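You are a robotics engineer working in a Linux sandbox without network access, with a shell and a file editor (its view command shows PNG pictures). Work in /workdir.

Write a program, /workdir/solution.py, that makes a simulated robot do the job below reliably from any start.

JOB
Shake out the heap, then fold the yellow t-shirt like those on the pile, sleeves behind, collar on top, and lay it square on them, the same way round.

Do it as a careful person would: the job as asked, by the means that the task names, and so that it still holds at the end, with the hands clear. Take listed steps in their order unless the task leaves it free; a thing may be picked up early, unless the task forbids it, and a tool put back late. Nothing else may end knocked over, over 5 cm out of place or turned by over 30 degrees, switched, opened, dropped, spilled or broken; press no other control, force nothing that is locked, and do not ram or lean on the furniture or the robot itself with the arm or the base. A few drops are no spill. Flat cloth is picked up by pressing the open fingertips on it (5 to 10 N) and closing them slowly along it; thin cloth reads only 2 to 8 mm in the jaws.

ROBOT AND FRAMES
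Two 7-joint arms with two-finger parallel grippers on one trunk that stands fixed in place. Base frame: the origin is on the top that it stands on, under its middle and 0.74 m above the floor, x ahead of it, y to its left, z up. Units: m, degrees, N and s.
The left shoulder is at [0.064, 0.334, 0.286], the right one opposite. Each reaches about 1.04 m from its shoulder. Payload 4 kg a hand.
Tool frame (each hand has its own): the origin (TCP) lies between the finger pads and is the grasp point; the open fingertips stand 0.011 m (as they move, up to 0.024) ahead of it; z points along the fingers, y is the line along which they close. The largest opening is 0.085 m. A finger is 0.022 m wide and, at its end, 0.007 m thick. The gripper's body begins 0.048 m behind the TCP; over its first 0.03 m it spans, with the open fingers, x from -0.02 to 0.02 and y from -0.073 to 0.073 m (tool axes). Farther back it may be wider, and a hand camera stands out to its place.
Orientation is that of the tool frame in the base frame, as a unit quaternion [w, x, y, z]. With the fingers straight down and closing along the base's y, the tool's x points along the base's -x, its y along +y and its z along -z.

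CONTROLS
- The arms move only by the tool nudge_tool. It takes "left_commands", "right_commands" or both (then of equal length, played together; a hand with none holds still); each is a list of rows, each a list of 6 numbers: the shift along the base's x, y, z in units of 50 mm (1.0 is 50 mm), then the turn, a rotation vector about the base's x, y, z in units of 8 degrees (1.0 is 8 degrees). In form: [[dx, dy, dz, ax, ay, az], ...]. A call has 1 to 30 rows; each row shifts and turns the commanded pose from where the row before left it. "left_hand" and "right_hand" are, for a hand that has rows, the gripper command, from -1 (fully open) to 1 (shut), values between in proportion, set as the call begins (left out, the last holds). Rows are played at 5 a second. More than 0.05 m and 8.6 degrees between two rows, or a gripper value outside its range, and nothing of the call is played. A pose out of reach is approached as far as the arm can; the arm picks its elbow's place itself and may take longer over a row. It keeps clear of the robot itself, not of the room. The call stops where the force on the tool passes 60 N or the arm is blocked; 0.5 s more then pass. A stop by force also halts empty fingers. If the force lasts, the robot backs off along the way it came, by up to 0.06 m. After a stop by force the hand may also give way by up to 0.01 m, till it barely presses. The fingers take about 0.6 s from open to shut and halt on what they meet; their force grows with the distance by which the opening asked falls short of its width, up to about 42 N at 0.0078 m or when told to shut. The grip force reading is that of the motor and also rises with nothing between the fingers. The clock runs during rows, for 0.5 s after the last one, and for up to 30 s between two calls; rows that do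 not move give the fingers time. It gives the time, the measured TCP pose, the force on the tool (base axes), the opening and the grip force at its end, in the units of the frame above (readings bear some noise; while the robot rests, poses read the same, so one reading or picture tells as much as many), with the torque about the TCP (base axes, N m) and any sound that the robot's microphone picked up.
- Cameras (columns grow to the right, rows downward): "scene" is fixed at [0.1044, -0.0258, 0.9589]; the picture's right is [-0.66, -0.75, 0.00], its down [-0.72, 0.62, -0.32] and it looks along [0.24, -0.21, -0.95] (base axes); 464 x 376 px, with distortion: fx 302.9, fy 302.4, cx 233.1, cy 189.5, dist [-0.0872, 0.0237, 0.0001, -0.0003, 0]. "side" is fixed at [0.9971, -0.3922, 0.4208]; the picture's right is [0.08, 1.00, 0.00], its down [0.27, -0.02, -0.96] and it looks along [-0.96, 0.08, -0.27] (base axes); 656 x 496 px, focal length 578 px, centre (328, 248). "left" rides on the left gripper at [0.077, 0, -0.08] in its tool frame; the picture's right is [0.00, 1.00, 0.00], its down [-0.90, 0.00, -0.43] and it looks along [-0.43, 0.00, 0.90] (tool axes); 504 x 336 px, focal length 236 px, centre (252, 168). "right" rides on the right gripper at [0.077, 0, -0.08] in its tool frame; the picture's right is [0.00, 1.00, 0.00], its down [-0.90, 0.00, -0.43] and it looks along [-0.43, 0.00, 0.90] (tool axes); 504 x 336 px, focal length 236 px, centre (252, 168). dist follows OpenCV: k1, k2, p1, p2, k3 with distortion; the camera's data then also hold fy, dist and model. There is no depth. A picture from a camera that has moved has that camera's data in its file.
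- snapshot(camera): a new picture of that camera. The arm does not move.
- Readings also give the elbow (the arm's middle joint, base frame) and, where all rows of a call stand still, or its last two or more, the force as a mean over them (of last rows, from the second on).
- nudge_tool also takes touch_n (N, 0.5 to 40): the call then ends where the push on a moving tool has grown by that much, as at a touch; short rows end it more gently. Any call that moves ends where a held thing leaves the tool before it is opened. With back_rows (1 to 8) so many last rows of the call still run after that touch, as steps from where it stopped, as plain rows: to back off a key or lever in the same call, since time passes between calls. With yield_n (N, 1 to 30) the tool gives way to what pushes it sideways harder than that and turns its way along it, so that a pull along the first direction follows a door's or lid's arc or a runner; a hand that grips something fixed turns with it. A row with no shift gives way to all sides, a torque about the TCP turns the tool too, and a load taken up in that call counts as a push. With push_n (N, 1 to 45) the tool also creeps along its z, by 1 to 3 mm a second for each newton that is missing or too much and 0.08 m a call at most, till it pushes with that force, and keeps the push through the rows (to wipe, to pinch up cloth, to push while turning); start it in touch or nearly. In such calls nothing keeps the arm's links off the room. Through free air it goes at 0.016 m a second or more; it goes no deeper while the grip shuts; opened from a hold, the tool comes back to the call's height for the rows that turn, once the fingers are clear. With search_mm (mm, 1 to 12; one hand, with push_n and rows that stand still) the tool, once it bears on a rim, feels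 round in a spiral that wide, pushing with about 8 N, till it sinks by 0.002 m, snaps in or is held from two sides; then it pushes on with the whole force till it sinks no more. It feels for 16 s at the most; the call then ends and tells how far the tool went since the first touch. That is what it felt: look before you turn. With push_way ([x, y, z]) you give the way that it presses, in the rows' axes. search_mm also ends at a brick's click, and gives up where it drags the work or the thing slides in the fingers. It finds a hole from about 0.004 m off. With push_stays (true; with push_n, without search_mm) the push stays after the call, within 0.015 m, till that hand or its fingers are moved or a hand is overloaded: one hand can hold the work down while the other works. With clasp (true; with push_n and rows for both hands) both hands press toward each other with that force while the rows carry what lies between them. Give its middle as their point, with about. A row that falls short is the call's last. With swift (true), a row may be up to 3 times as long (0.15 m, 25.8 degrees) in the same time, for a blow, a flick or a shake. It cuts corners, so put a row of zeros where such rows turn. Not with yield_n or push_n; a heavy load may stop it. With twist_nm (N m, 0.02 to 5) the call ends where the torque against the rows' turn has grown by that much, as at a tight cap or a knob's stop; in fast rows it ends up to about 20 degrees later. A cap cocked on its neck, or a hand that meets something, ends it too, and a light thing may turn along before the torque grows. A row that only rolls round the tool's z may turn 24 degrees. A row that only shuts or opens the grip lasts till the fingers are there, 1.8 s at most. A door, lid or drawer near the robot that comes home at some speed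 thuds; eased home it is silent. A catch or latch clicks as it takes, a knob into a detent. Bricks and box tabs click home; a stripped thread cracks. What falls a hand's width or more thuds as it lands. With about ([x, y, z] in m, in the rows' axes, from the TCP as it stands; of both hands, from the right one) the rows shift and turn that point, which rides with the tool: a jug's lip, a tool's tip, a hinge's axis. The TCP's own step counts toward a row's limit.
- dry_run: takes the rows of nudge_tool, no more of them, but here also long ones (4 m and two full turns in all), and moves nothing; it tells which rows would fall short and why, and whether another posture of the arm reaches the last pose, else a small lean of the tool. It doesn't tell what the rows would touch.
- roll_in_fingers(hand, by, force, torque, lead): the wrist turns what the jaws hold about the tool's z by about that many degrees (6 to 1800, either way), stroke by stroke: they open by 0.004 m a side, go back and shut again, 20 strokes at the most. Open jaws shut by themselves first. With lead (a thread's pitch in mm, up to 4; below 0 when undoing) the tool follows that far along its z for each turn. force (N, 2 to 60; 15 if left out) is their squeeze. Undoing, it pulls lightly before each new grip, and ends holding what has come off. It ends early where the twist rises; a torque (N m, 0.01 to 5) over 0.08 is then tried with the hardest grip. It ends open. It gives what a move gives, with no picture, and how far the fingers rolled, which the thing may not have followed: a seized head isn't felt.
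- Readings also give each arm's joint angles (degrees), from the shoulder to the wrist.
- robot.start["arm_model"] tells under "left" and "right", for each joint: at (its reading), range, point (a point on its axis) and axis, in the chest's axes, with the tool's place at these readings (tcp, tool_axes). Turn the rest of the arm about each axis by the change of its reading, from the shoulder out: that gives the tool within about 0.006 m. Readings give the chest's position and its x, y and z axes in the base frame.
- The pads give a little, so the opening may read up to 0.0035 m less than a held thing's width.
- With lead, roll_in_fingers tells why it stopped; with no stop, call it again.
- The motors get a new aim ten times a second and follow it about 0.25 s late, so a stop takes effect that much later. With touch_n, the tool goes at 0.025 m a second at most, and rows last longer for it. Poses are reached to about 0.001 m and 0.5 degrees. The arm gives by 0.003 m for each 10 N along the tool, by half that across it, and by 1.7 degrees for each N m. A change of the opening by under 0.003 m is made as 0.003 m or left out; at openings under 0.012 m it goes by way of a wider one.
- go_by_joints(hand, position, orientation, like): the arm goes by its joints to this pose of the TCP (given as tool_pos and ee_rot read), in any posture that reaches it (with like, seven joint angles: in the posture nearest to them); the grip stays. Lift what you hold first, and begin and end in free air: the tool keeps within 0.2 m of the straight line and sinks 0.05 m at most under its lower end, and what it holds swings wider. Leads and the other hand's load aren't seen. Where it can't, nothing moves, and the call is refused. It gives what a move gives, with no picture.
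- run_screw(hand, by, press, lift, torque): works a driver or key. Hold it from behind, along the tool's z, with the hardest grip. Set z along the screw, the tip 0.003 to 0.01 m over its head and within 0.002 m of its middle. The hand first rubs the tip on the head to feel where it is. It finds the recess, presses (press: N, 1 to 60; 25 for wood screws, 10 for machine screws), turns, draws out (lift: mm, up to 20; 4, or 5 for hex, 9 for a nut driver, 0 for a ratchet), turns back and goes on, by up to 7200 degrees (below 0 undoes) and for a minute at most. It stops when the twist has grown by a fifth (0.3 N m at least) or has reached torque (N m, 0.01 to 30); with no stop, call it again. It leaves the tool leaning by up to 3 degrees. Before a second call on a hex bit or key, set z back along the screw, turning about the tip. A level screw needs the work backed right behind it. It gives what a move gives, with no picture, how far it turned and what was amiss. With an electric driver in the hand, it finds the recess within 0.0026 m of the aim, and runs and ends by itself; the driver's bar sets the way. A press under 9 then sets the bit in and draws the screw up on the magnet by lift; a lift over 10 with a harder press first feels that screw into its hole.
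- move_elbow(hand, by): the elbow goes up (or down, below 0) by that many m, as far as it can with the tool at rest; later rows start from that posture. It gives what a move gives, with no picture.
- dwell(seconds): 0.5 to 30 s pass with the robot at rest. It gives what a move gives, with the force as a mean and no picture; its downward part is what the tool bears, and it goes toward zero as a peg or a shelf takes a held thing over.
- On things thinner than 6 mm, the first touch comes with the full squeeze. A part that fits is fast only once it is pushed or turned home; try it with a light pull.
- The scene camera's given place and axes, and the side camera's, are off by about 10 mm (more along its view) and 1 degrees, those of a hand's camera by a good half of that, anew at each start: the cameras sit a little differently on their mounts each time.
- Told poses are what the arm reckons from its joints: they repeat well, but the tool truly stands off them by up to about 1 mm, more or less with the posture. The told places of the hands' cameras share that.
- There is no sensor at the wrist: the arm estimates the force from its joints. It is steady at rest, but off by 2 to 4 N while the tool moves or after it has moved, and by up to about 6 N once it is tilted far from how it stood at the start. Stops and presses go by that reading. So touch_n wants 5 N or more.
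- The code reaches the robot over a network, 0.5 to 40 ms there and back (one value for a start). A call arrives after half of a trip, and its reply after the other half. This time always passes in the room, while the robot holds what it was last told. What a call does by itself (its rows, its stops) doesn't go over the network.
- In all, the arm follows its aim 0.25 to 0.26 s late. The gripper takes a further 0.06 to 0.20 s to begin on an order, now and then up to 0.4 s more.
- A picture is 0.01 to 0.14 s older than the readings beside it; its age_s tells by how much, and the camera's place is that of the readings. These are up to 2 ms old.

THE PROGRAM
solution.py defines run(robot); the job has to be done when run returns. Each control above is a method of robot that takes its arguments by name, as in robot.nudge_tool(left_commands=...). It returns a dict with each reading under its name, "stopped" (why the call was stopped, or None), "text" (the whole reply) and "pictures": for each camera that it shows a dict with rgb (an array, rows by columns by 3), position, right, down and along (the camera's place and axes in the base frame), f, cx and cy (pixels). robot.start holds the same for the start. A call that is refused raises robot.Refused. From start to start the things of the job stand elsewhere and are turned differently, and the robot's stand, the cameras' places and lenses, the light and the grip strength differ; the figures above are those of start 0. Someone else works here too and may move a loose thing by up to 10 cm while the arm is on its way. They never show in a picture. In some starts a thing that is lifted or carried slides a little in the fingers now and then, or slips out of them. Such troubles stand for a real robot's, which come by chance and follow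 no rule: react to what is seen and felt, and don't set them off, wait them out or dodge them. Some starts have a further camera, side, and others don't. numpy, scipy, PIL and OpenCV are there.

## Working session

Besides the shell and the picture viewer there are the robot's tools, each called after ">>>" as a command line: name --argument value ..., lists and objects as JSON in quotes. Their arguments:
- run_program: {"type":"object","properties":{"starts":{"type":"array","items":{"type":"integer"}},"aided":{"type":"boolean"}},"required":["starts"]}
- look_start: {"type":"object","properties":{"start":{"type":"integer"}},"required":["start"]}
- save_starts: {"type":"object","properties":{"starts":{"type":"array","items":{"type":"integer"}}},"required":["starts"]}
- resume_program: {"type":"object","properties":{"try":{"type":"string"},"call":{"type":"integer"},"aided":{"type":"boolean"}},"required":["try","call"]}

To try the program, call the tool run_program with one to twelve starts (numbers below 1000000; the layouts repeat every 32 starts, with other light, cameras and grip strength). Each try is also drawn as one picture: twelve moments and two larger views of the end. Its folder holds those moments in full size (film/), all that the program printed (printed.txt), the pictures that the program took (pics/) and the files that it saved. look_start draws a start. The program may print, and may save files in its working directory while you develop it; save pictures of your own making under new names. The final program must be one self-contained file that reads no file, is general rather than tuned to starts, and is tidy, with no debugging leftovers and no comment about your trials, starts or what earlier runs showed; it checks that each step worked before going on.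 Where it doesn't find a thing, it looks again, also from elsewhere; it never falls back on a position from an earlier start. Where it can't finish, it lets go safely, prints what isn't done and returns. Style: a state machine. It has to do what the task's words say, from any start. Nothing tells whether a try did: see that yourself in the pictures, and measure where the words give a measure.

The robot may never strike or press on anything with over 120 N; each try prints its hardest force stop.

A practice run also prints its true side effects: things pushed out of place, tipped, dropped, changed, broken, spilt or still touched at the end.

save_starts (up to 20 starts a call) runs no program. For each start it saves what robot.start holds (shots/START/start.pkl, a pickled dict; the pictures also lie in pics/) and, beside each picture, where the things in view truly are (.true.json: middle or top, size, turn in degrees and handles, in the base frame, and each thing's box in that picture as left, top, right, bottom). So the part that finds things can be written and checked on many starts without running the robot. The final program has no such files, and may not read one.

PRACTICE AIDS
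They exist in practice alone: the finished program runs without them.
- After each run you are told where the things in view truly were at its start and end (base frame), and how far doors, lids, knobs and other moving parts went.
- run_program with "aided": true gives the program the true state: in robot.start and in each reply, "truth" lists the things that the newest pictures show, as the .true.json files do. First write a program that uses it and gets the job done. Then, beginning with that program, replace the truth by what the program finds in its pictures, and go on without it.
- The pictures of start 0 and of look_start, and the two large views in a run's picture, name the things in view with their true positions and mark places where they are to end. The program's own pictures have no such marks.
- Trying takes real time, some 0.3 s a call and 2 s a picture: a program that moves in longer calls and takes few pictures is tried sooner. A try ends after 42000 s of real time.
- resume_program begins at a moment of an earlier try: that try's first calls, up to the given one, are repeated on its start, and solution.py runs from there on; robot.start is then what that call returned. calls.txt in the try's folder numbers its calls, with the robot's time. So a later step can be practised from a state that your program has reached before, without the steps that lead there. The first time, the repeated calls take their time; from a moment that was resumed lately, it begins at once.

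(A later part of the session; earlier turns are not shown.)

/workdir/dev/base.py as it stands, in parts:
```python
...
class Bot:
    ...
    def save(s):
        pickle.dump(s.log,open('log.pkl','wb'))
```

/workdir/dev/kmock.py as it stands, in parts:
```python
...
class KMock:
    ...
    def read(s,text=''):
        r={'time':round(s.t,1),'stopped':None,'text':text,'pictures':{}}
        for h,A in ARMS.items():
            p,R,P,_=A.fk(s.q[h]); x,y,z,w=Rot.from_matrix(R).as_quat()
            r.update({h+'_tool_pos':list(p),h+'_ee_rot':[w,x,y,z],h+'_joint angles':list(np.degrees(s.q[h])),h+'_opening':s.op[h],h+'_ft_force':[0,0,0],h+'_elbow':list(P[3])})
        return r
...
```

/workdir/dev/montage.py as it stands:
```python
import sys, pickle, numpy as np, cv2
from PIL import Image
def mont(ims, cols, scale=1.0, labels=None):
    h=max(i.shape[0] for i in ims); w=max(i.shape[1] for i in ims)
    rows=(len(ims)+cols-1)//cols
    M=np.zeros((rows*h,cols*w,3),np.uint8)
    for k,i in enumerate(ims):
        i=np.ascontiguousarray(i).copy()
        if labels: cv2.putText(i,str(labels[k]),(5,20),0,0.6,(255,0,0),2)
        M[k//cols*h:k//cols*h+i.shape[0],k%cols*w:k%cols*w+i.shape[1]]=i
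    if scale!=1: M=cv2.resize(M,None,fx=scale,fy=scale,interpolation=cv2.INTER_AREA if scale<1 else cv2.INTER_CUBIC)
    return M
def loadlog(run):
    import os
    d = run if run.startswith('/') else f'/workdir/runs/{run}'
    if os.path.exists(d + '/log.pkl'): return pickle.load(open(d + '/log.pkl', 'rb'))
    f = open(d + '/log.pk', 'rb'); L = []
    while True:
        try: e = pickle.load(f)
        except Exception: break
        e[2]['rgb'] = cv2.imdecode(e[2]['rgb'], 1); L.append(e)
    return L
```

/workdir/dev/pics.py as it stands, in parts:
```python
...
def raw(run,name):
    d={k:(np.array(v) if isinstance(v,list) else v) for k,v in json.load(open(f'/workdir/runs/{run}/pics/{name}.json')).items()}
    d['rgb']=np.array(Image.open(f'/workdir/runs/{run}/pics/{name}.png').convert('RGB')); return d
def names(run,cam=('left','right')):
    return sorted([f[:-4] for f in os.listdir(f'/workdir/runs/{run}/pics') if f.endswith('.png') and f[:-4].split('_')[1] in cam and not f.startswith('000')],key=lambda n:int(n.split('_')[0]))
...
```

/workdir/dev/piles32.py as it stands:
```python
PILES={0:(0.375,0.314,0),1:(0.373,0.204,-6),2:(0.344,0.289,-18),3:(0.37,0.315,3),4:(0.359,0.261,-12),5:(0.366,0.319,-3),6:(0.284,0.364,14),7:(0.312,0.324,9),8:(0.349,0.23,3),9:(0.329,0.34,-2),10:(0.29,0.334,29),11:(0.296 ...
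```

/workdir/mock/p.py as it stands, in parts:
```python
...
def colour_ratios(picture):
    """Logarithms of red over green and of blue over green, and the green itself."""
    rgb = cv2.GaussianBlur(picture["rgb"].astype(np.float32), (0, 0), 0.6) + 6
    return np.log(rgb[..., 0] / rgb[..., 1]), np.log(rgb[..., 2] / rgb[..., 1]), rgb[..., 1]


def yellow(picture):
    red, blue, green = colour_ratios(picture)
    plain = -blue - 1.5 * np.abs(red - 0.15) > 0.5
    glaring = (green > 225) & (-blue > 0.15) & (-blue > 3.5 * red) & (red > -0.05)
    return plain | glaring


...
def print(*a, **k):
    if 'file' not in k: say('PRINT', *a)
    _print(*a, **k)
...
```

```bash
cd /workdir/dev; cat pics.py; cat pv.py; cat endp.py; ls ../runs | tail -50 | tr '\n' ' '; nproc; free -g | head -2
```

```text
import sys,os,json,pickle,numpy as np,cv2; sys.path.insert(0,'/workdir/dev')
from PIL import Image
import final as F
def raw(run,name):
    d={k:(np.array(v) if isinstance(v,list) else v) for k,v in json.load(open(f'/workdir/runs/{run}/pics/{name}.json')).items()}
    d['rgb']=np.array(Image.open(f'/workdir/runs/{run}/pics/{name}.png').convert('RGB')); return d
def names(run,cam=('left','right')):
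    return sorted([f[:-4] for f in os.listdir(f'/workdir/runs/{run}/pics') if f.endswith('.png') and f[:-4].split('_')[1] in cam and not f.startswith('000')],key=lambda n:int(n.split('_')[0]))
def mounts(run):
    p=f'/workdir/dev/mounts_{run}.pk'
    if not os.path.exists(p): pickle.dump({h:F.mounting_error([raw(run,n) for n in names(run,(h,))[:4]]) for h in F.HANDS},open(p,'wb'))
    return pickle.load(open(p,'rb'))
def load(run,name):
    m=mounts(run)[name.split('_')[1]]; return F.remounted(raw(run,name),np.zeros(6) if m is None else m)
"""pv.py cols run:n,n,... : raw pictures"""
from pics import *
from montage import mont
ims=[];lab=[]
for a in sys.argv[2:]:
    run,_,sel=a.partition(':')
    for n in sel.split(','):
        n=n[:-1].zfill(3)+{'l':'_left','r':'_right'}[n[-1]]; ims.append(raw(run,n)['rgb']); lab.append(f'{run[-3:]} {n}')
Image.fromarray(mont(ims,int(sys.argv[1]),1,lab)).save('/workdir/view/a.png')
"""endp.py run[:name,...] : the last left picture in the true pile's frame"""
from pics import *
from montage import mont
from piles32 import PILES
ims=[];lab=[]; ppm=1500; H=0.165
for run in sys.argv[1:]:
    run,_,sel=run.partition(':')
    for n in (sel.split(',') if sel else names(run,('left',))[-1:]):
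        pic=load(run,n); t=PILES[int(run.split('start')[1])%32]; fr=F.Frame(t[:2],t[2]); z=0.05
        u,v=np.meshgrid(np.arange(H,-H,-1/ppm),np.arange(H,-H,-1/ppm)); P=fr.xy(np.dstack([u,v])); c,r=F.project(pic,np.dstack([P,np.full(u.shape,z)]))
        im=cv2.remap(pic['rgb'],c.astype(np.float32),r.astype(np.float32),cv2.INTER_CUBIC)
        for m,col in((0,(255,0,0)),(0.025,(0,255,255)),(-0.025,(0,255,255))):
            a,b=0.1075+m,0.122+m; cv2.rectangle(im,(int((H-a)*ppm),int((H-b)*ppm)),(int((H+a)*ppm),int((H+b)*ppm)),col,1)
        ims.append(im); lab.append(f'{run} {n}')
        uv=fr.uv(F.Shirt(pic,z).points); e=np.percentile(uv,[0.2,99.8],axis=0); rf,size=F.rectangle(F.Shirt(pic,z).points,fr.heading)
        print(run,n,'near,far,right,left',np.round([e[0,1]+.122,e[1,1]-.122,e[0,0]+.1075,e[1,0]-.1075],3),'size',size.round(3),'turn %.1f'%(rf.heading-fr.heading))
Image.fromarray(mont(ims,4,1,lab)).save('/workdir/view/a.png')
025_start116 025_start117 025_start121 025_start122 025_start123 025_start124 025_start125 025_start126 025_start127 026_start0 027_start0 027_start1 027_start2 027_start3 027_start4 027_start5 027_start6 027_start7 028_start0 028_start1 028_start2 028_start3 028_start4 028_start5 028_start6 028_start7 029_start128 029_start129 029_start131 029_start133 029_start138 029_start139 029_start141 029_start142 029_start147 029_start151 029_start155 029_start156 m m1 m17a m17b m18a m18b m2 m3 m4 m5 m6 t1 2
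               total        used        free      shared  buff/cache   available
Mem:               3           0           3           0           0           3
```

```bash
cd /workdir/dev; cat tail.py; cat build.sh; cat mkres.py; sed -n 1,60p montage.py
```

```text
# ======================================================== debug tail (not part of the deliverable)
import os, pickle, time as _time, traceback
_LOG = open('log.txt', 'w')
_PK = open('log.pk', 'wb')
def say(*a): print(*a, file=_LOG, flush=True)
class Halt(Exception): pass
class Spy:
    def __init__(s, robot):
        s.r = robot; s.start = robot.start; s.Refused = robot.Refused; s.n = 0; s.t0 = _time.time(); s.log = []; s.job = None; s.last = robot.start; s.cams = list(robot.start['pictures']) or ['side', 'scene']
    def note(s, name, r, k):
        s.n += 1; s.last = r; a = Arms(s); a.readings = r
        extra = ' '.join(f'{x}={k[x]:.2g}' for x in k if x.endswith(('_hand', '_n')))
        rows = max([len(k[x]) for x in k if x.endswith('commands')] or [0])
        say(s.n, s.job.state.name, name, rows, extra, 't', r.get('time'), 'real %.0f' % (_time.time() - s.t0), 'stop', r.get('stopped'))
        for h in HANDS:
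            p = a.pose(h); say('     ', h[0], np.round(p[:3], 3).tolist(), np.round(p[3:]).astype(int).tolist(), r.get(h + '_opening'), r.get(h + '_ft_force'), [round(v) for v in r.get(h + '_joint angles')], 'e', np.round(r[h + '_elbow'], 2).tolist())
        for l in r['text'].split('\n'):
            if l and not l.startswith(('time', 'left', 'right', 'chest')): say('      #', l)
        return r
    def nudge_tool(s, **k):
        r = s.note('nudge', s.r.nudge_tool(**k), k)
        w = WATCH(s.job.state, k)
        for c in (['side' if 'side' in s.cams else 'scene'] if w is True else w or []): s.snapshot(c, 'w')
        return r
    def dwell(s, **k): return s.note('dwell', s.r.dwell(**k), k)
    def go_by_joints(s, **k):
        try: return s.note('joints', s.r.go_by_joints(**k), k)
        except s.Refused as e: s.n += 1; say(s.n, 'REFUSED', e); raise
    def move_elbow(s, **k): return s.note('elbow', s.r.move_elbow(**k), k)
    def snapshot(s, camera, tag=''):
        r = s.r.snapshot(camera=camera); s.n += 1; r = dict(r); truth = r.pop('truth', None)
        say(s.n, 'snap', camera, tag, 'idx', len(s.log))
        for t in truth or []:
            if 'yellow t' in t['name']: say('      truth', t['own_corners'], t['neck'], t['lies_open'], t['top_z'])
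            if 'blue t' in t['name'] and camera == 'left': say('      pile', t['centre'], t['yaw'] - 90)
        pickle.dump((s.job.state.name + tag, camera, dict(remounted(r['pictures'][camera], s.job.arms.mounts[camera]) if camera in HANDS else r['pictures'][camera], rgb=cv2.imencode('.png' if camera in HANDS else '.jpg', r['pictures'][camera]['rgb'])[1]), truth, {k: v for k, v in s.last.items() if k not in ('pictures', 'text')}), _PK); _PK.flush(); s.log.append(0)
        return r
def _traced(owner, name, show):
    f = owner[name] if isinstance(owner, dict) else getattr(owner, name)
    def g(*a, **k):
        r = f(*a, **k); w = show(r, *a)
        if not (isinstance(w, str) and w == 'ok'): say('   >', name, w)
        return r
    if isinstance(owner, dict): owner[name] = g
    else: setattr(owner, name, g)
_fr = lambda f: '%s %.1f' % (np.round(f.origin, 3).tolist(), f.heading)
_traced(globals(), 'mounting_error', lambda r, *a: None if r is None else (np.round(r[:3] * 1000, 1), np.round(np.degrees(r[3:]), 2)))
_traced(globals(), 'lowest_tail', lambda r, *a: r.round(3))
_traced(globals(), 'rectangle', lambda r, *a: (_fr(r[0]), r[1].round(3)))
_traced(Shirt, 'fit', lambda r, *a: (round(r[0], 4), _fr(r[1]), 'print', len(a[0].bluish)))
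_traced(Shirt, 'corner', lambda r, *a: (None if r is None else r.round(3), 'near', np.round(a[1], 3), round(a[2])))
def _prof(sh, f):
    uv = f.uv(sh.points); out = []
    for v in np.arange(0.02, 0.48, 0.05):
        u = uv[np.abs(uv[:, 1] - v) < 0.003, 0]
        if len(u): out.append((int(u.min() * 1000), int(u.max() * 1000)))
    return out
_traced(Shirt, 'body_frame', lambda r, *a: (_fr(r), _prof(a[0], r), 'print', len(a[0].bluish)))
_traced(globals(), 'shoulder_line', lambda r, *a: (_fr(r[0]), round(r[1], 4)))
_traced(globals(), 'end_of', lambda r, *a: (round(a[2], 3), round(r, 4)))
_traced(Shirt, 'bare_hem', lambda r, *a: r and _fr(r))
_traced(globals(), 'lowest_pixel', lambda r, *a: None if r is None else r.round(1))
_traced(Job, 'hem_on_pile', lambda r, *a: (np.round(r, 3), 'slant', round(a[0].slant, 4)))
_traced(Pile, 'moved', lambda r, *a: r and _fr(r.frame))
_traced(Job, 'cuff', lambda r, *a: np.round(r, 3))
_traced(Arms, '_misses', lambda r, *a: 'ok' if r[-1] < 0.006 else 'SHORT %.3f at %d of %d' % (r[-1], np.argmin(r), len(r) - 1))
class SpiedJob(Job):
    def step(s):
        say('STATE', s.state.name, 't', s.arms.time, 'face_up', s.face_up, 'span', s.span, 'grabs', s.grabs)
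        if os.environ.get('STORE'): s.arms.robot.r.job = {k: (v.name if k == 'state' else (v.frame.origin, v.frame.heading, v.size) if k == 'pile' and v else v) for k, v in s.__dict__.items() if k not in ('arms', 'shirt', 'visits')}; s.arms.robot.r.store(os.environ['STORE'] + '_' + s.state.name)
        s.seen = getattr(s, 'seen', []) + [s.state.name]
        if HALT(s) or s.state.name == os.environ.get('HALT'): raise Halt()
        super().step()
_print = print
def print(*a, **k):
    if 'file' not in k: say('PRINT', *a)
    _print(*a, **k)
def run(robot):
    spy = Spy(robot); job = spy.job = SpiedJob(spy)
    if os.environ.get('RESUME'):
        d = dict(robot.job); d['state'] = State[d['state'].replace('FOLD_HALF', 'DRAW_IN')]; d['pile'] = d['pile'] and Pile(Frame(*d['pile'][:2]), d['pile'][2]); d['seen'] = []; job.__dict__.update(d)
        job.shirt = Shirt(job.arms.look('right'))
    try:
        SETUP(job)
        job.run()
    except Halt: print('halted at', job.state.name)
    except Exception: print(traceback.format_exc())
    for c in spy.cams:
        if c in ('side', 'scene'): spy.snapshot(c, 'end')
#!/bin/sh
# build.sh cfg out
cd /workdir; cat dev/final.py dev/tail.py dev/cfg_$1.py > $2
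"""mkres.py RUN STATE [extra python] -> solution.py that resumes at STATE with that run's mounts"""
import sys,re,subprocess
run,state=sys.argv[1:3]; extra=sys.argv[3] if len(sys.argv)>3 else ''
M=[[float(x) for x in re.findall(r'-?\d+\.?\d*',l)] for l in open(f'/workdir/runs/{run}/log.txt') if 'mounting_error' in l][:2]
open('/workdir/dev/cfg_res.py','w').write(f'''
def WATCH(state, k): return _CAMS + ['left', 'right']
def HALT(job): return job.state.name == 'RECOVER'
def SETUP(job):
    global _CAMS
    _CAMS = {"['scene', 'side']" if 'snap side' in open(f'/workdir/runs/{run}/log.txt').read() else "['scene']"}
    job.arms.robot.cams = _CAMS
    for h, m in zip(HANDS, {M}): job.arms.mounts[h] = np.r_[np.array(m[:3]) / 1000, np.radians(m[3:])]
    job.heaped = False; job.state = State.{state}
    job.see_pile(); job.see_shirt()
    {extra}
''')
subprocess.run('sh /workdir/dev/build.sh res solution.py',shell=True)
import sys, pickle, numpy as np, cv2
from PIL import Image
def mont(ims, cols, scale=1.0, labels=None):
    h=max(i.shape[0] for i in ims); w=max(i.shape[1] for i in ims)
    rows=(len(ims)+cols-1)//cols
    M=np.zeros((rows*h,cols*w,3),np.uint8)
    for k,i in enumerate(ims):
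        i=np.ascontiguousarray(i).copy()
        if labels: cv2.putText(i,str(labels[k]),(5,20),0,0.6,(255,0,0),2)
        M[k//cols*h:k//cols*h+i.shape[0],k%cols*w:k%cols*w+i.shape[1]]=i
    if scale!=1: M=cv2.resize(M,None,fx=scale,fy=scale,interpolation=cv2.INTER_AREA if scale<1 else cv2.INTER_CUBIC)
    return M
def loadlog(run):
    import os
    d = run if run.startswith('/') else f'/workdir/runs/{run}'
    if os.path.exists(d + '/log.pkl'): return pickle.load(open(d + '/log.pkl', 'rb'))
    f = open(d + '/log.pk', 'rb'); L = []
    while True:
        try: e = pickle.load(f)
        except Exception: break
        e[2]['rgb'] = cv2.imdecode(e[2]['rgb'], 1); L.append(e)
    return L
```

```bash
cd /workdir/dev; cat > ymask.py <<'EOF'
"""compare candidate yellow masks over saved hand pictures"""
from pics import *
from montage import mont, loadlog
from scipy import ndimage
import glob
def allpics(runs):
    for run in runs:
        if os.path.exists(f'/workdir/runs/{run}/log.pk'):
            for i,e in enumerate(loadlog(run)):
                if e[1] in F.HANDS: yield f'{run} {i} {e[0]}', e[2]
        else:
            for n in names(run): yield f'{run} {n}', raw(run,n)
def old(p): return F.yellow(p)
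def new(p):
    red, blue, green = F.colour_ratios(p)
    return old(p) | ((green>190)&(red>-0.12)&(red<0.1)&(-blue>0.3+3.5*np.maximum(red,0)))
if __name__=='__main__':
    runs=sorted(os.path.basename(r) for pat in sys.argv[1:] for r in glob.glob('/workdir/runs/'+pat))
    for run in runs:
        res=[]
        for name,p in allpics([run]):
            a,b=old(p),new(p); add=ndimage.binary_opening(b&~a,iterations=1)
            lab,_=ndimage.label(b); own=np.isin(lab,np.unique(lab[ndimage.binary_opening(a,iterations=3)]))
            res.append((int(add.sum()),int((add&~own).sum()),name))
        res.sort(reverse=True)
        print(run,len(res),'added',[(r[0],r[2].split(' ',1)[1]) for r in res[:3]],'apart',max((r[1],r[2].split(' ',1)[1]) for r in res))
EOF
python3 ymask.py '029*' '025*' '024*' 2>&1 | cut -c1-220
```

```text
024_start39 40 added [(0, '93 FOLD_RIGHT'), (0, '9 SURVEY'), (0, '86 FOLD_LEFT')] apart (0, '93 FOLD_RIGHT')
024_start40 49 added [(5, '32 REGRASP'), (0, '94 FOLD_RIGHT'), (0, '9 SURVEY')] apart (5, '32 REGRASP')
024_start42 91 added [(268, '247 TAKE_HEM'), (169, '153 TAKE_HEM'), (34, '152 TAKE_HEM')] apart (5, '31 REGRASP')
024_start46 70 added [(16, '86 REGRASP'), (5, '90 REGRASP'), (5, '30 REGRASP')] apart (16, '86 REGRASP')
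024_start48 163 added [(18, '413 REGRASP'), (16, '57 REGRASP'), (16, '420 REGRASP')] apart (18, '413 REGRASP')
024_start49 41 added [(10, '29 REGRASP'), (0, '94 FOLD_RIGHT'), (0, '9 SURVEY')] apart (10, '29 REGRASP')
024_start53 61 added [(74, '38 REGRASP'), (71, '33 REGRASP'), (54, '82 REGRASP')] apart (74, '38 REGRASP')
024_start56 48 added [(5, '8 SURVEY'), (0, '95 FOLD_RIGHT'), (0, '9 SURVEY')] apart (5, '8 SURVEY')
025_start102 56 added [(23, '20 REGRASP'), (20, '21 REGRASP'), (14, '42 LAY_OUT')] apart (23, '20 REGRASP')
025_start106 110 added [(87, '44 REGRASP'), (77, '21 REGRASP'), (67, '67 REGRASP')] apart (87, '44 REGRASP')
025_start112 47 added [(139, '37 TAKE_HEM'), (58, '42 TAKE_SHOULDERS'), (49, '21 REGRASP')] apart (139, '37 TAKE_HEM')
025_start116 38 added [(120, '17 REGRASP'), (103, '19 REGRASP'), (88, '15 REGRASP')] apart (120, '17 REGRASP')
025_start117 45 added [(0, '9 SURVEY'), (0, '8 SURVEY'), (0, '7 CALIBRATE')] apart (0, '9 SURVEY')
025_start121 41 added [(5, '20 REGRASP'), (0, '9 SURVEY'), (0, '8 SURVEY')] apart (5, '20 REGRASP')
025_start122 117 added [(383, '54 TAKE_HEM'), (363, '102 TAKE_HEM'), (175, '27 TAKE_TIPS')] apart (383, '54 TAKE_HEM')
025_start123 39 added [(0, '9 SURVEY'), (0, '8 SURVEY'), (0, '7 CALIBRATE')] apart (0, '9 SURVEY')
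025_start124 42 added [(0, '9 SURVEY'), (0, '8 SURVEY'), (0, '7 CALIBRATE')] apart (0, '9 SURVEY')
025_start125 38 added [(138, '5 CALIBRATE'), (125, '28 DRAPE'), (119, '8 SURVEY')] apart (125, '28 DRAPE')
025_start126 114 added [(0, '99 TAKE_HEM'), (0, '98 TAKE_HEM'), (0, '97 LAY_OUT')] apart (0, '99 TAKE_HEM')
025_start127 159 added [(32, '4 CALIBRATE'), (31, '148 FOLD_RIGHT'), (23, '88 LAY_OUT')] apart (31, '148 FOLD_RIGHT')
029_start128 98 added [(18, '188_left'), (13, '267_left'), (10, '087_right')] apart (18, '188_left')
029_start129 256 added [(26720, '415_right'), (25572, '1003_left'), (19694, '491_left')] apart (168, '015_right')
029_start131 40 added [(26, '048_left'), (15, '056_left'), (10, '054_left')] apart (26, '048_left')
029_start133 122 added [(108, '349_right'), (104, '135_right'), (102, '418_right')] apart (108, '349_right')
029_start138 46 added [(91, '089_left'), (81, '087_left'), (75, '091_left')] apart (91, '089_left')
029_start139 46 added [(78, '047_left'), (48, '050_left'), (40, '052_left')] apart (78, '047_left')
029_start141 57 added [(80, '099_left'), (63, '126_left'), (63, '123_left')] apart (80, '099_left')
029_start142 43 added [(142, '011_right'), (59, '084_right'), (53, '021_right')] apart (142, '011_right')
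029_start147 44 added [(82, '047_left'), (29, '163_right'), (28, '056_left')] apart (82, '047_left')
029_start151 47 added [(1720, '104_right'), (58, '049_left'), (53, '055_left')] apart (1061, '104_right')
029_start155 39 added [(1096, '081_right'), (1041, '098_right'), (100, '093_right')] apart (1096, '081_right')
029_start156 37 added [(13, '052_left'), (5, '048_left'), (5, '084_right')] apart (13, '052_left')
```

```bash
cd /workdir/dev; cat > yshow.py <<'EOF'
from ymask import *
ims=[];lab=[]
for a in sys.argv[1:]:
    run,_,sel=a.partition(':')
    for n in sel.split(','):
        n=n[:-1].zfill(3)+{'l':'_left','r':'_right'}[n[-1]]; p=raw(run,n); a_,b=old(p),new(p)
        im=p['rgb'].copy(); ov=im.copy(); ov[a_]=(255,255,0); ov[b&~a_]=(255,0,255); ov[a_&~b]=(0,255,255)
        ims+=[im,ov]; lab+=[f'{run[-3:]} {n}','']
Image.fromarray(mont(ims,4,0.8,lab)).save('/workdir/view/a.png')
EOF
python3 yshow.py 029_start129:415r,1003l,491l,211l 029_start151:104r 029_start155:081r,098r 029_start129:603l
```

```text
(no output)
```

View /workdir/view/a.png

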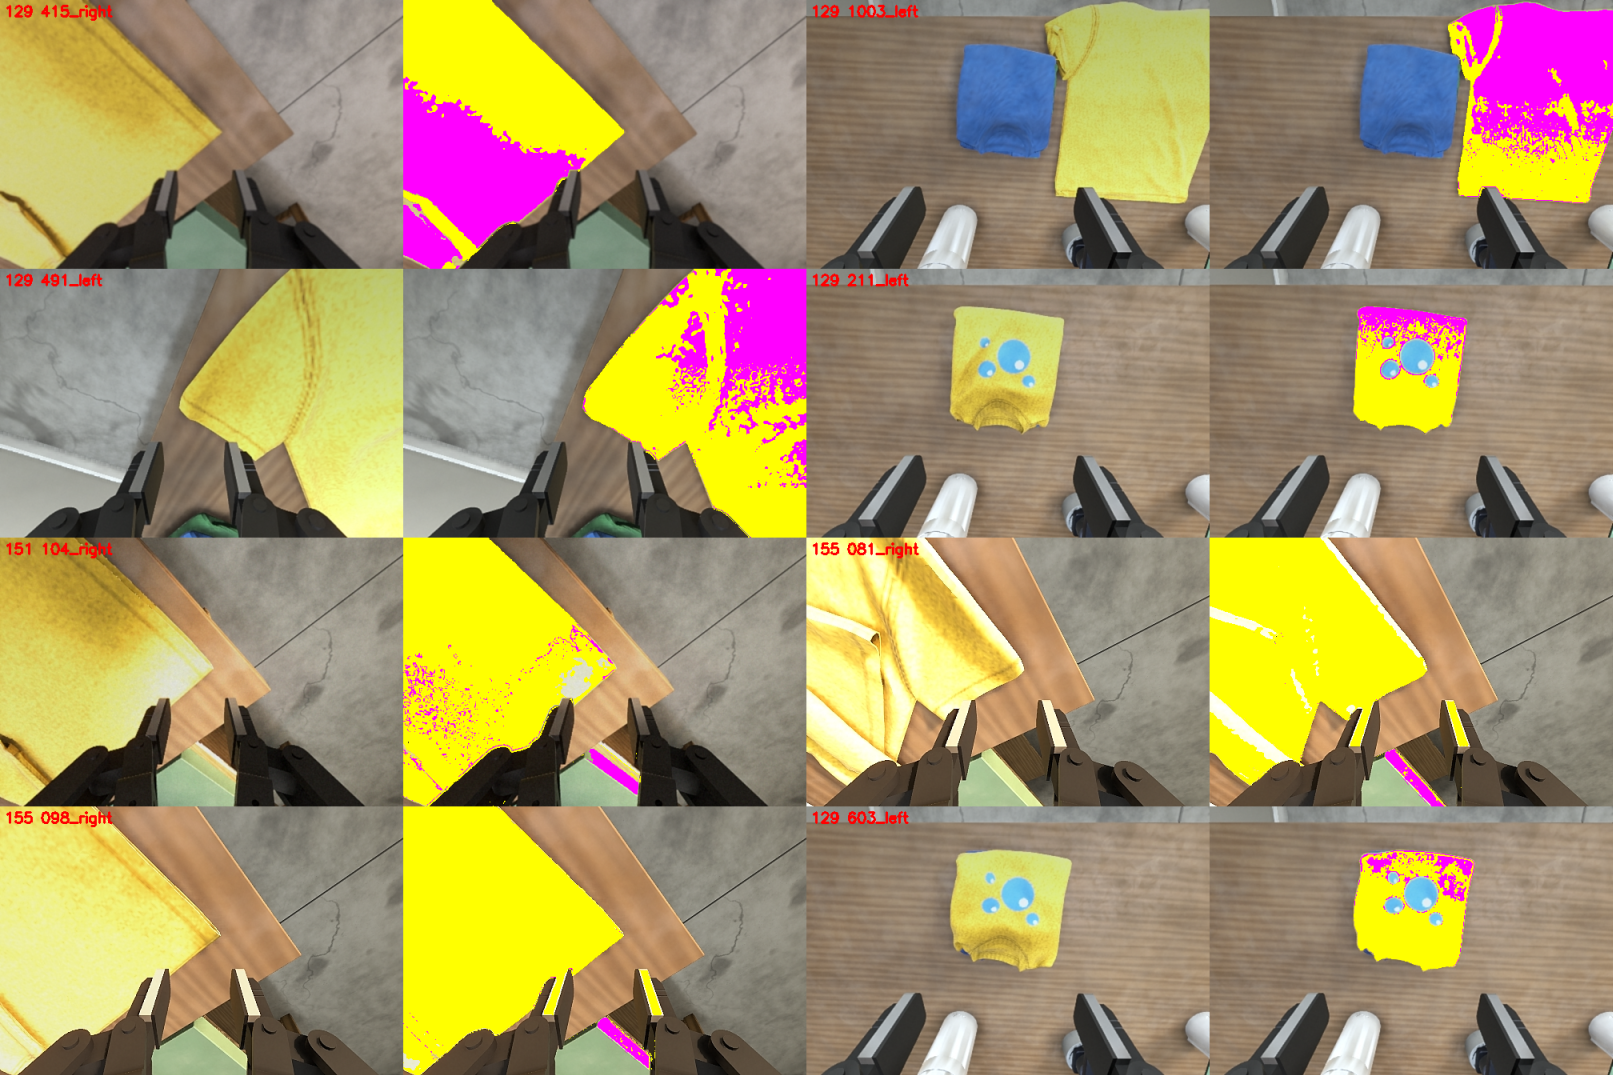

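```bash
cd /workdir/dev; cat > yhist.py <<'EOF'
from ymask import *
runs=sorted(os.path.basename(r) for pat in sys.argv[1:] for r in glob.glob('/workdir/runs/'+pat))
ims=[];lab=[]
for run in runs:
    H=np.zeros((300,200)); C=np.zeros((300,200,3))
    for k,(name,p) in enumerate(allpics([run])):
        if k>60: break
        red,blue,green=F.colour_ratios(p); m=(green>70); 
        r=np.clip(((red[m]+0.5)*200).astype(int),0,199); b=np.clip(((0.3-blue[m])*200).astype(int),0,299)
        np.add.at(H,(b,r),1)
        idx=b*200+r
        for c in range(3): C[...,c]+=np.bincount(idx,p['rgb'][...,c][m],60000).reshape(300,200)
    im=(C/np.maximum(H,1)[...,None]*np.clip(np.log10(H+1)/2.7,0,1)[...,None]**2).astype(np.uint8)
    im=cv2.resize(im,None,fx=1.3,fy=1.3)
    def P(r,b): return int((r+0.5)*260),int((0.3-b)*260)
    cv2.line(im,P(0,0.3),P(0,-1.2),(90,90,90),1); cv2.line(im,P(-.5,0),P(.5,0),(90,90,90),1)
    cv2.line(im,P(0.15,-0.5),P(0.5,-0.5-1.5*.35),(255,0,0),1); cv2.line(im,P(0.15,-0.5),P(-0.3,-0.5-1.5*.45),(255,0,0),1)
    ims.append(im); lab.append(run[-3:])
Image.fromarray(mont(ims,7,1,lab)).save('/workdir/view/a.png')
EOF
python3 yhist.py '029*' '025_start12*' '024_start4[28]'
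```

```text
(no output)
```

View /workdir/view/a.png

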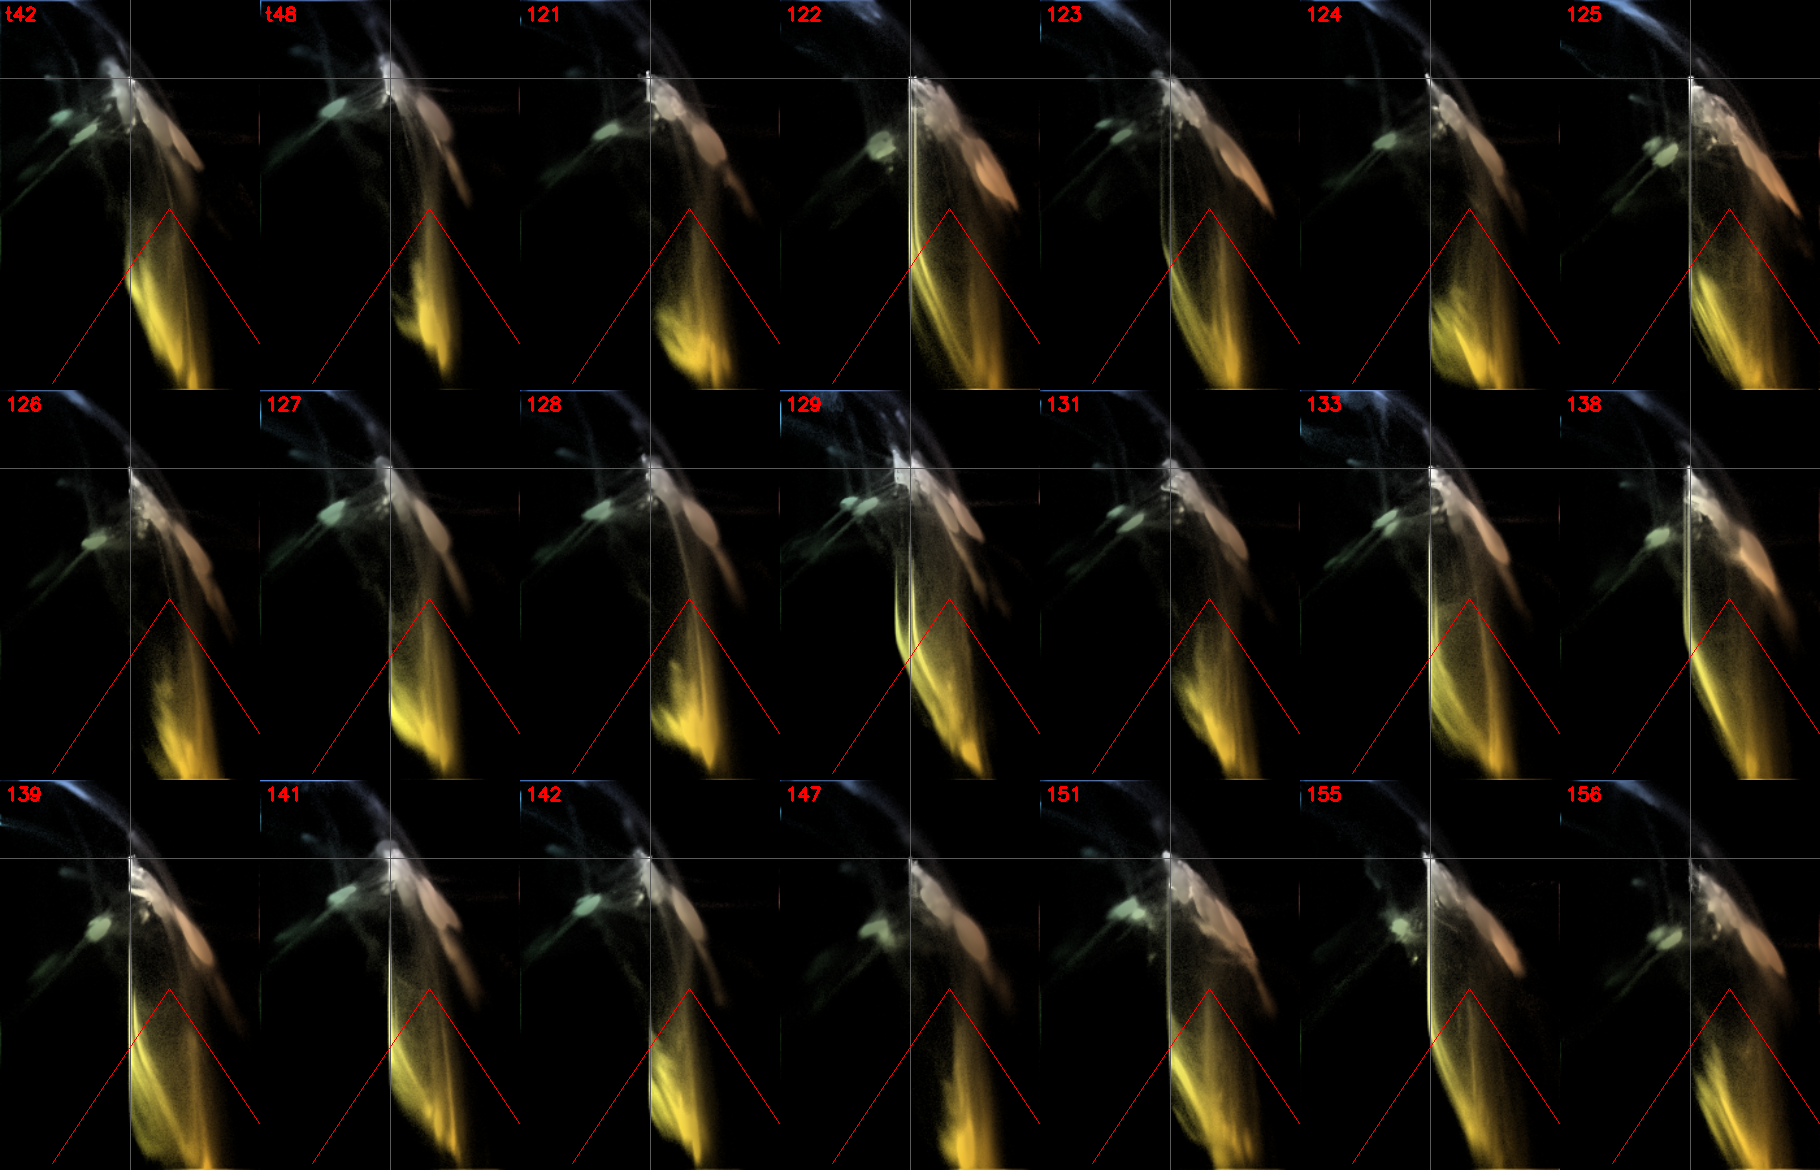

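```bash
cd /workdir/dev; python3 - <<'EOF'
s=open('ymask.py').read()
a=s.index('def new(p)'); b=s.index("if __name__")
s=s[:a]+'''def new(p):
    red, blue, green = F.colour_ratios(p)
    plain = (-blue > 0.5 + 1.5 * np.maximum(red - 0.15, 0)) & (red > -0.13)
    glaring = (-blue > np.maximum(np.interp(green, (185, 228), (0.5, 0.15)), 3.5 * red)) & (red > -0.09)
    return plain | glaring
'''+s[b:]
s=s.replace("def old(p): return F.yellow(p)",'''def old(p):
    red, blue, green = F.colour_ratios(p)
    return (-blue - 1.5 * np.abs(red - 0.15) > 0.5) | ((green > 225) & (-blue > 0.15) & (-blue > 3.5 * red) & (red > -0.05))''')
open('ymask.py','w').write(s)
EOF
python3 ymask.py '029*' '025*' '024*' '023*' 2>&1 | cut -c1-200
```

```text
023_start12 7 added [(46, '11 TAKE_SHOULDERS'), (21, '1 DRAW_IN'), (0, '26 INSPECT')] apart (21, '1 DRAW_IN')
024_start39 40 added [(263, '109 LAND'), (246, '107 LAND'), (56, '7 CALIBRATE')] apart (56, '7 CALIBRATE')
024_start40 49 added [(131, '5 CALIBRATE'), (127, '58 LAY_OUT'), (114, '87 FOLD_LEFT')] apart (10, '33 REGRASP')
024_start42 91 added [(365, '152 TAKE_HEM'), (326, '247 TAKE_HEM'), (295, '153 TAKE_HEM')] apart (43, '7 CALIBRATE')
024_start46 70 added [(110, '7 CALIBRATE'), (54, '116 REGRASP'), (52, '3 CALIBRATE')] apart (110, '7 CALIBRATE')
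024_start48 163 added [(182, '84 TAKE_HEM'), (151, '73 TAKE_TIPS'), (86, '83 TAKE_HEM')] apart (41, '73 TAKE_TIPS')
024_start49 41 added [(94, '5 CALIBRATE'), (63, '67 LAY_OUT'), (32, '56 LAY_OUT')] apart (16, '35 REGRASP')
024_start53 61 added [(1069, '155 LAND'), (28, '34 REGRASP'), (21, '36 REGRASP')] apart (28, '34 REGRASP')
024_start56 48 added [(167, '5 CALIBRATE'), (162, '8 SURVEY'), (159, '81 DRAPE')] apart (167, '5 CALIBRATE')
025_start102 56 added [(130, '7 CALIBRATE'), (72, '54 LAND'), (63, '53 LAND')] apart (130, '7 CALIBRATE')
025_start106 110 added [(32, '105 LAND'), (28, '107 LAND'), (23, '90 TAKE_TIPS')] apart (15, '90 TAKE_TIPS')
025_start112 47 added [(140, '34 TAKE_TIPS'), (81, '42 TAKE_SHOULDERS'), (38, '40 FOLD_LEFT')] apart (140, '34 TAKE_TIPS')
025_start116 38 added [(769, '3 CALIBRATE'), (56, '17 REGRASP'), (56, '16 REGRASP')] apart (769, '3 CALIBRATE')
025_start117 45 added [(171, '7 CALIBRATE'), (139, '5 CALIBRATE'), (130, '29 LAY_OUT')] apart (139, '5 CALIBRATE')
025_start121 41 added [(146, '35 FOLD_RIGHT'), (130, '34 FOLD_LEFT'), (117, '27 LAY_OUT')] apart (130, '34 FOLD_LEFT')
025_start122 117 added [(197, '54 TAKE_HEM'), (61, '97 DRAPE'), (53, '5 CALIBRATE')] apart (197, '54 TAKE_HEM')
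025_start123 39 added [(97, '5 CALIBRATE'), (54, '8 SURVEY'), (40, '28 FOLD_RIGHT')] apart (8, '17 REGRASP')
025_start124 42 added [(144, '7 CALIBRATE'), (133, '29 DRAPE'), (132, '8 SURVEY')] apart (133, '29 DRAPE')
025_start125 38 added [(152, '5 CALIBRATE'), (139, '28 DRAPE'), (135, '29 FOLD_LEFT')] apart (139, '28 DRAPE')
025_start126 114 added [(140, '5 CALIBRATE'), (102, '97 LAY_OUT'), (90, '95 LAY_OUT')] apart (69, '83 REGRASP')
025_start127 159 added [(327, '41 LAND'), (221, '155 LAND'), (100, '39 LAND')] apart (50, '132 REGRASP')
029_start128 98 added [(91, '107_right'), (64, '015_right'), (41, '162_right')] apart (64, '015_right')
029_start129 256 added [(27389, '415_right'), (25465, '1003_left'), (19910, '491_left')] apart (81, '173_right')
029_start131 40 added [(150, '015_right'), (113, '132_right'), (106, '120_right')] apart (113, '132_right')
029_start133 122 added [(112, '349_right'), (109, '292_right'), (106, '135_right')] apart (112, '349_right')
029_start138 46 added [(327, '119_left'), (84, '014_right'), (55, '011_right')] apart (84, '014_right')
029_start139 46 added [(132, '134_right'), (54, '047_left'), (51, '104_right')] apart (54, '047_left')
029_start141 57 added [(174, '221_right'), (162, '223_right'), (24, '061_left')] apart (24, '061_left')
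029_start142 43 added [(91, '011_right'), (42, '008_right'), (26, '049_left')] apart (91, '011_right')
029_start147 44 added [(104, '149_right'), (95, '137_right'), (80, '126_right')] apart (64, '051_left')
029_start151 47 added [(2238, '104_right'), (611, '053_left'), (590, '051_left')] apart (1431, '104_right')
029_start155 39 added [(1197, '081_right'), (1154, '098_right'), (77, '151_right')] apart (1197, '081_right')
029_start156 37 added [(128, '070_right'), (117, '021_right'), (117, '011_right')] apart (42, '052_left')
```

```bash
cd /workdir/dev; cat > yshow2.py <<'EOF'
from ymask import *
ims=[];lab=[]
for a in sys.argv[1:]:
    run,_,sel=a.partition(':')
    L=loadlog(run) if os.path.exists(f'/workdir/runs/{run}/log.pk') else None
    for n in sel.split(','):
        p=L[int(n)][2] if L else raw(run,n[:-1].zfill(3)+{'l':'_left','r':'_right'}[n[-1]]); a_,b=old(p),new(p)
        im=p['rgb'].copy(); ov=im.copy(); ov[a_]=(255,255,0); ov[b&~a_]=(255,0,255); ov[a_&~b]=(0,255,255)
        ims+=[im,ov]; lab+=[f'{run[-3:]} {n}','']
Image.fromarray(mont(ims,4,0.8,lab)).save('/workdir/view/a.png')
EOF
python3 yshow2.py 024_start53:155 025_start116:3 029_start151:53l 025_start127:41 029_start138:119l 025_start125:28 029_start129:211l,1003l
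```

```text
(no output)
```

View /workdir/view/a.png

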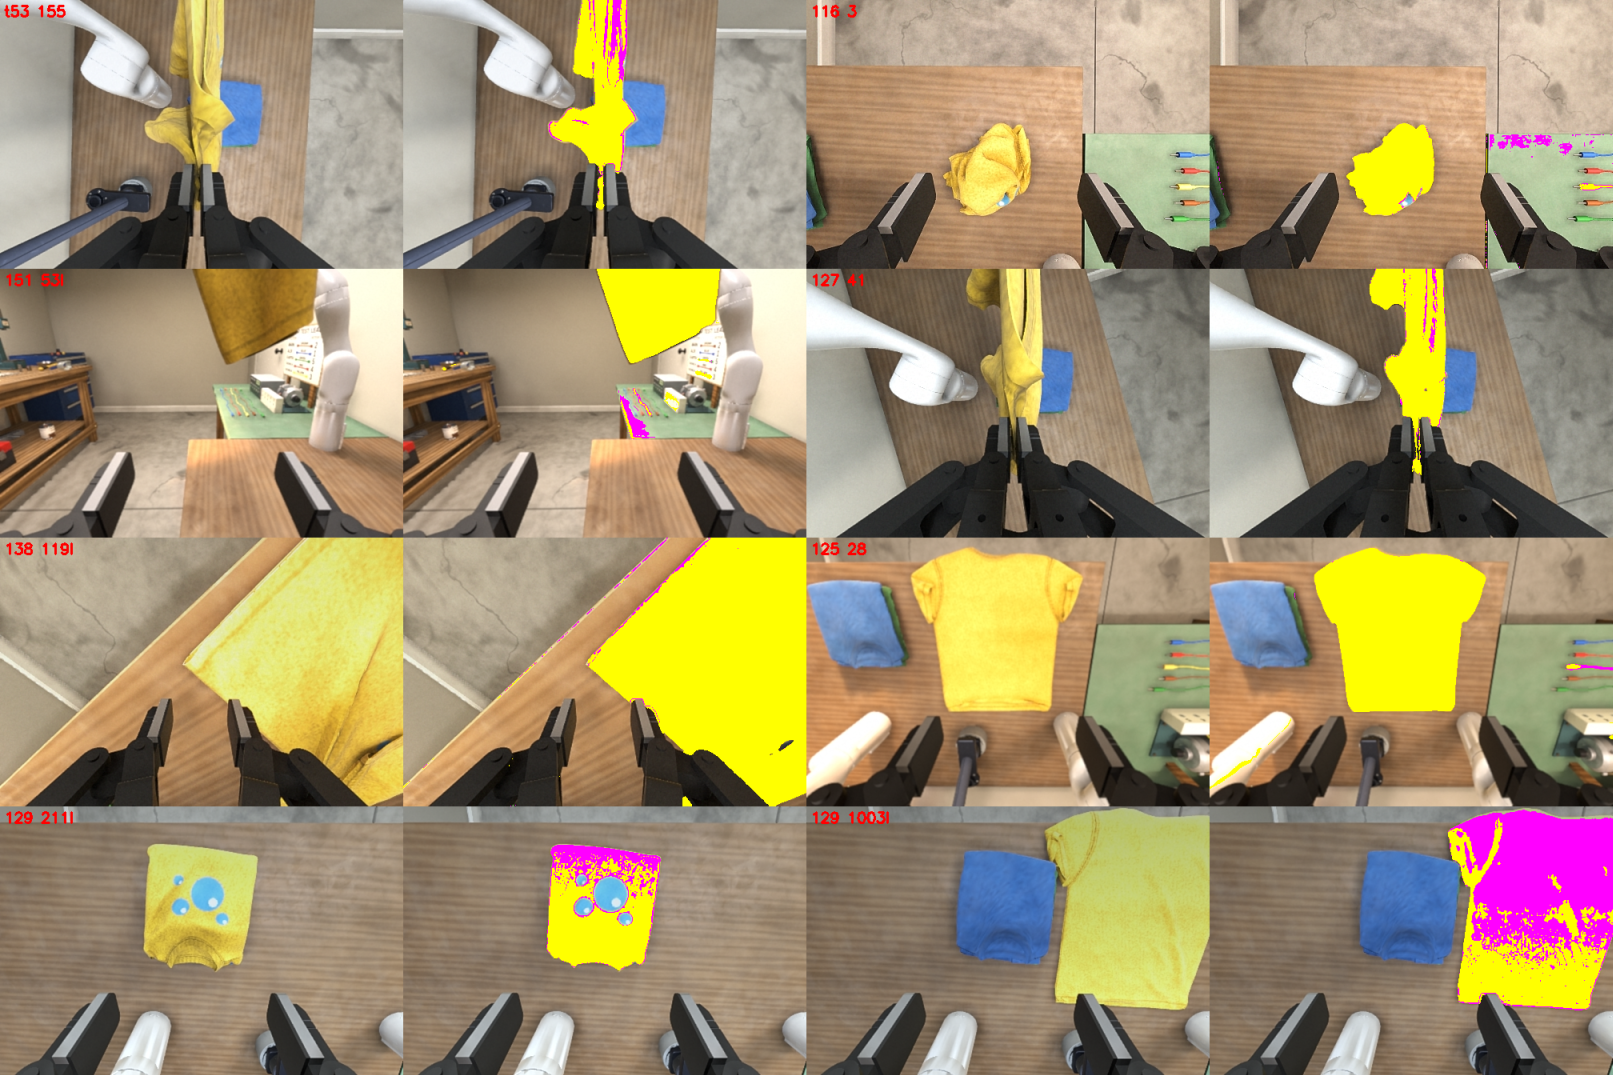

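```bash
cd /workdir/dev; python3 - <<'EOF'
s=open('ymask.py').read()
a=s.index('def new(p)'); b=s.index("if __name__")
s=s[:a]+'''def new(p):
    red, blue, green = F.colour_ratios(p)
    plain = -blue > 0.5 + 1.5 * np.maximum(red - 0.15, 0)
    glaring = -blue > np.maximum(np.interp(green, (185, 228), (0.5, 0.15)), 3.5 * red)
    return (plain | glaring) & (red > 0.18 * blue - 0.015)
'''+s[b:]
open('ymask.py','w').write(s)
EOF
python3 yshow2.py 029_start129:415r,491l 025_start116:3 029_start151:53l,104r 029_start155:81r 029_start129:211l,1003l
```

```text
(no output)
```

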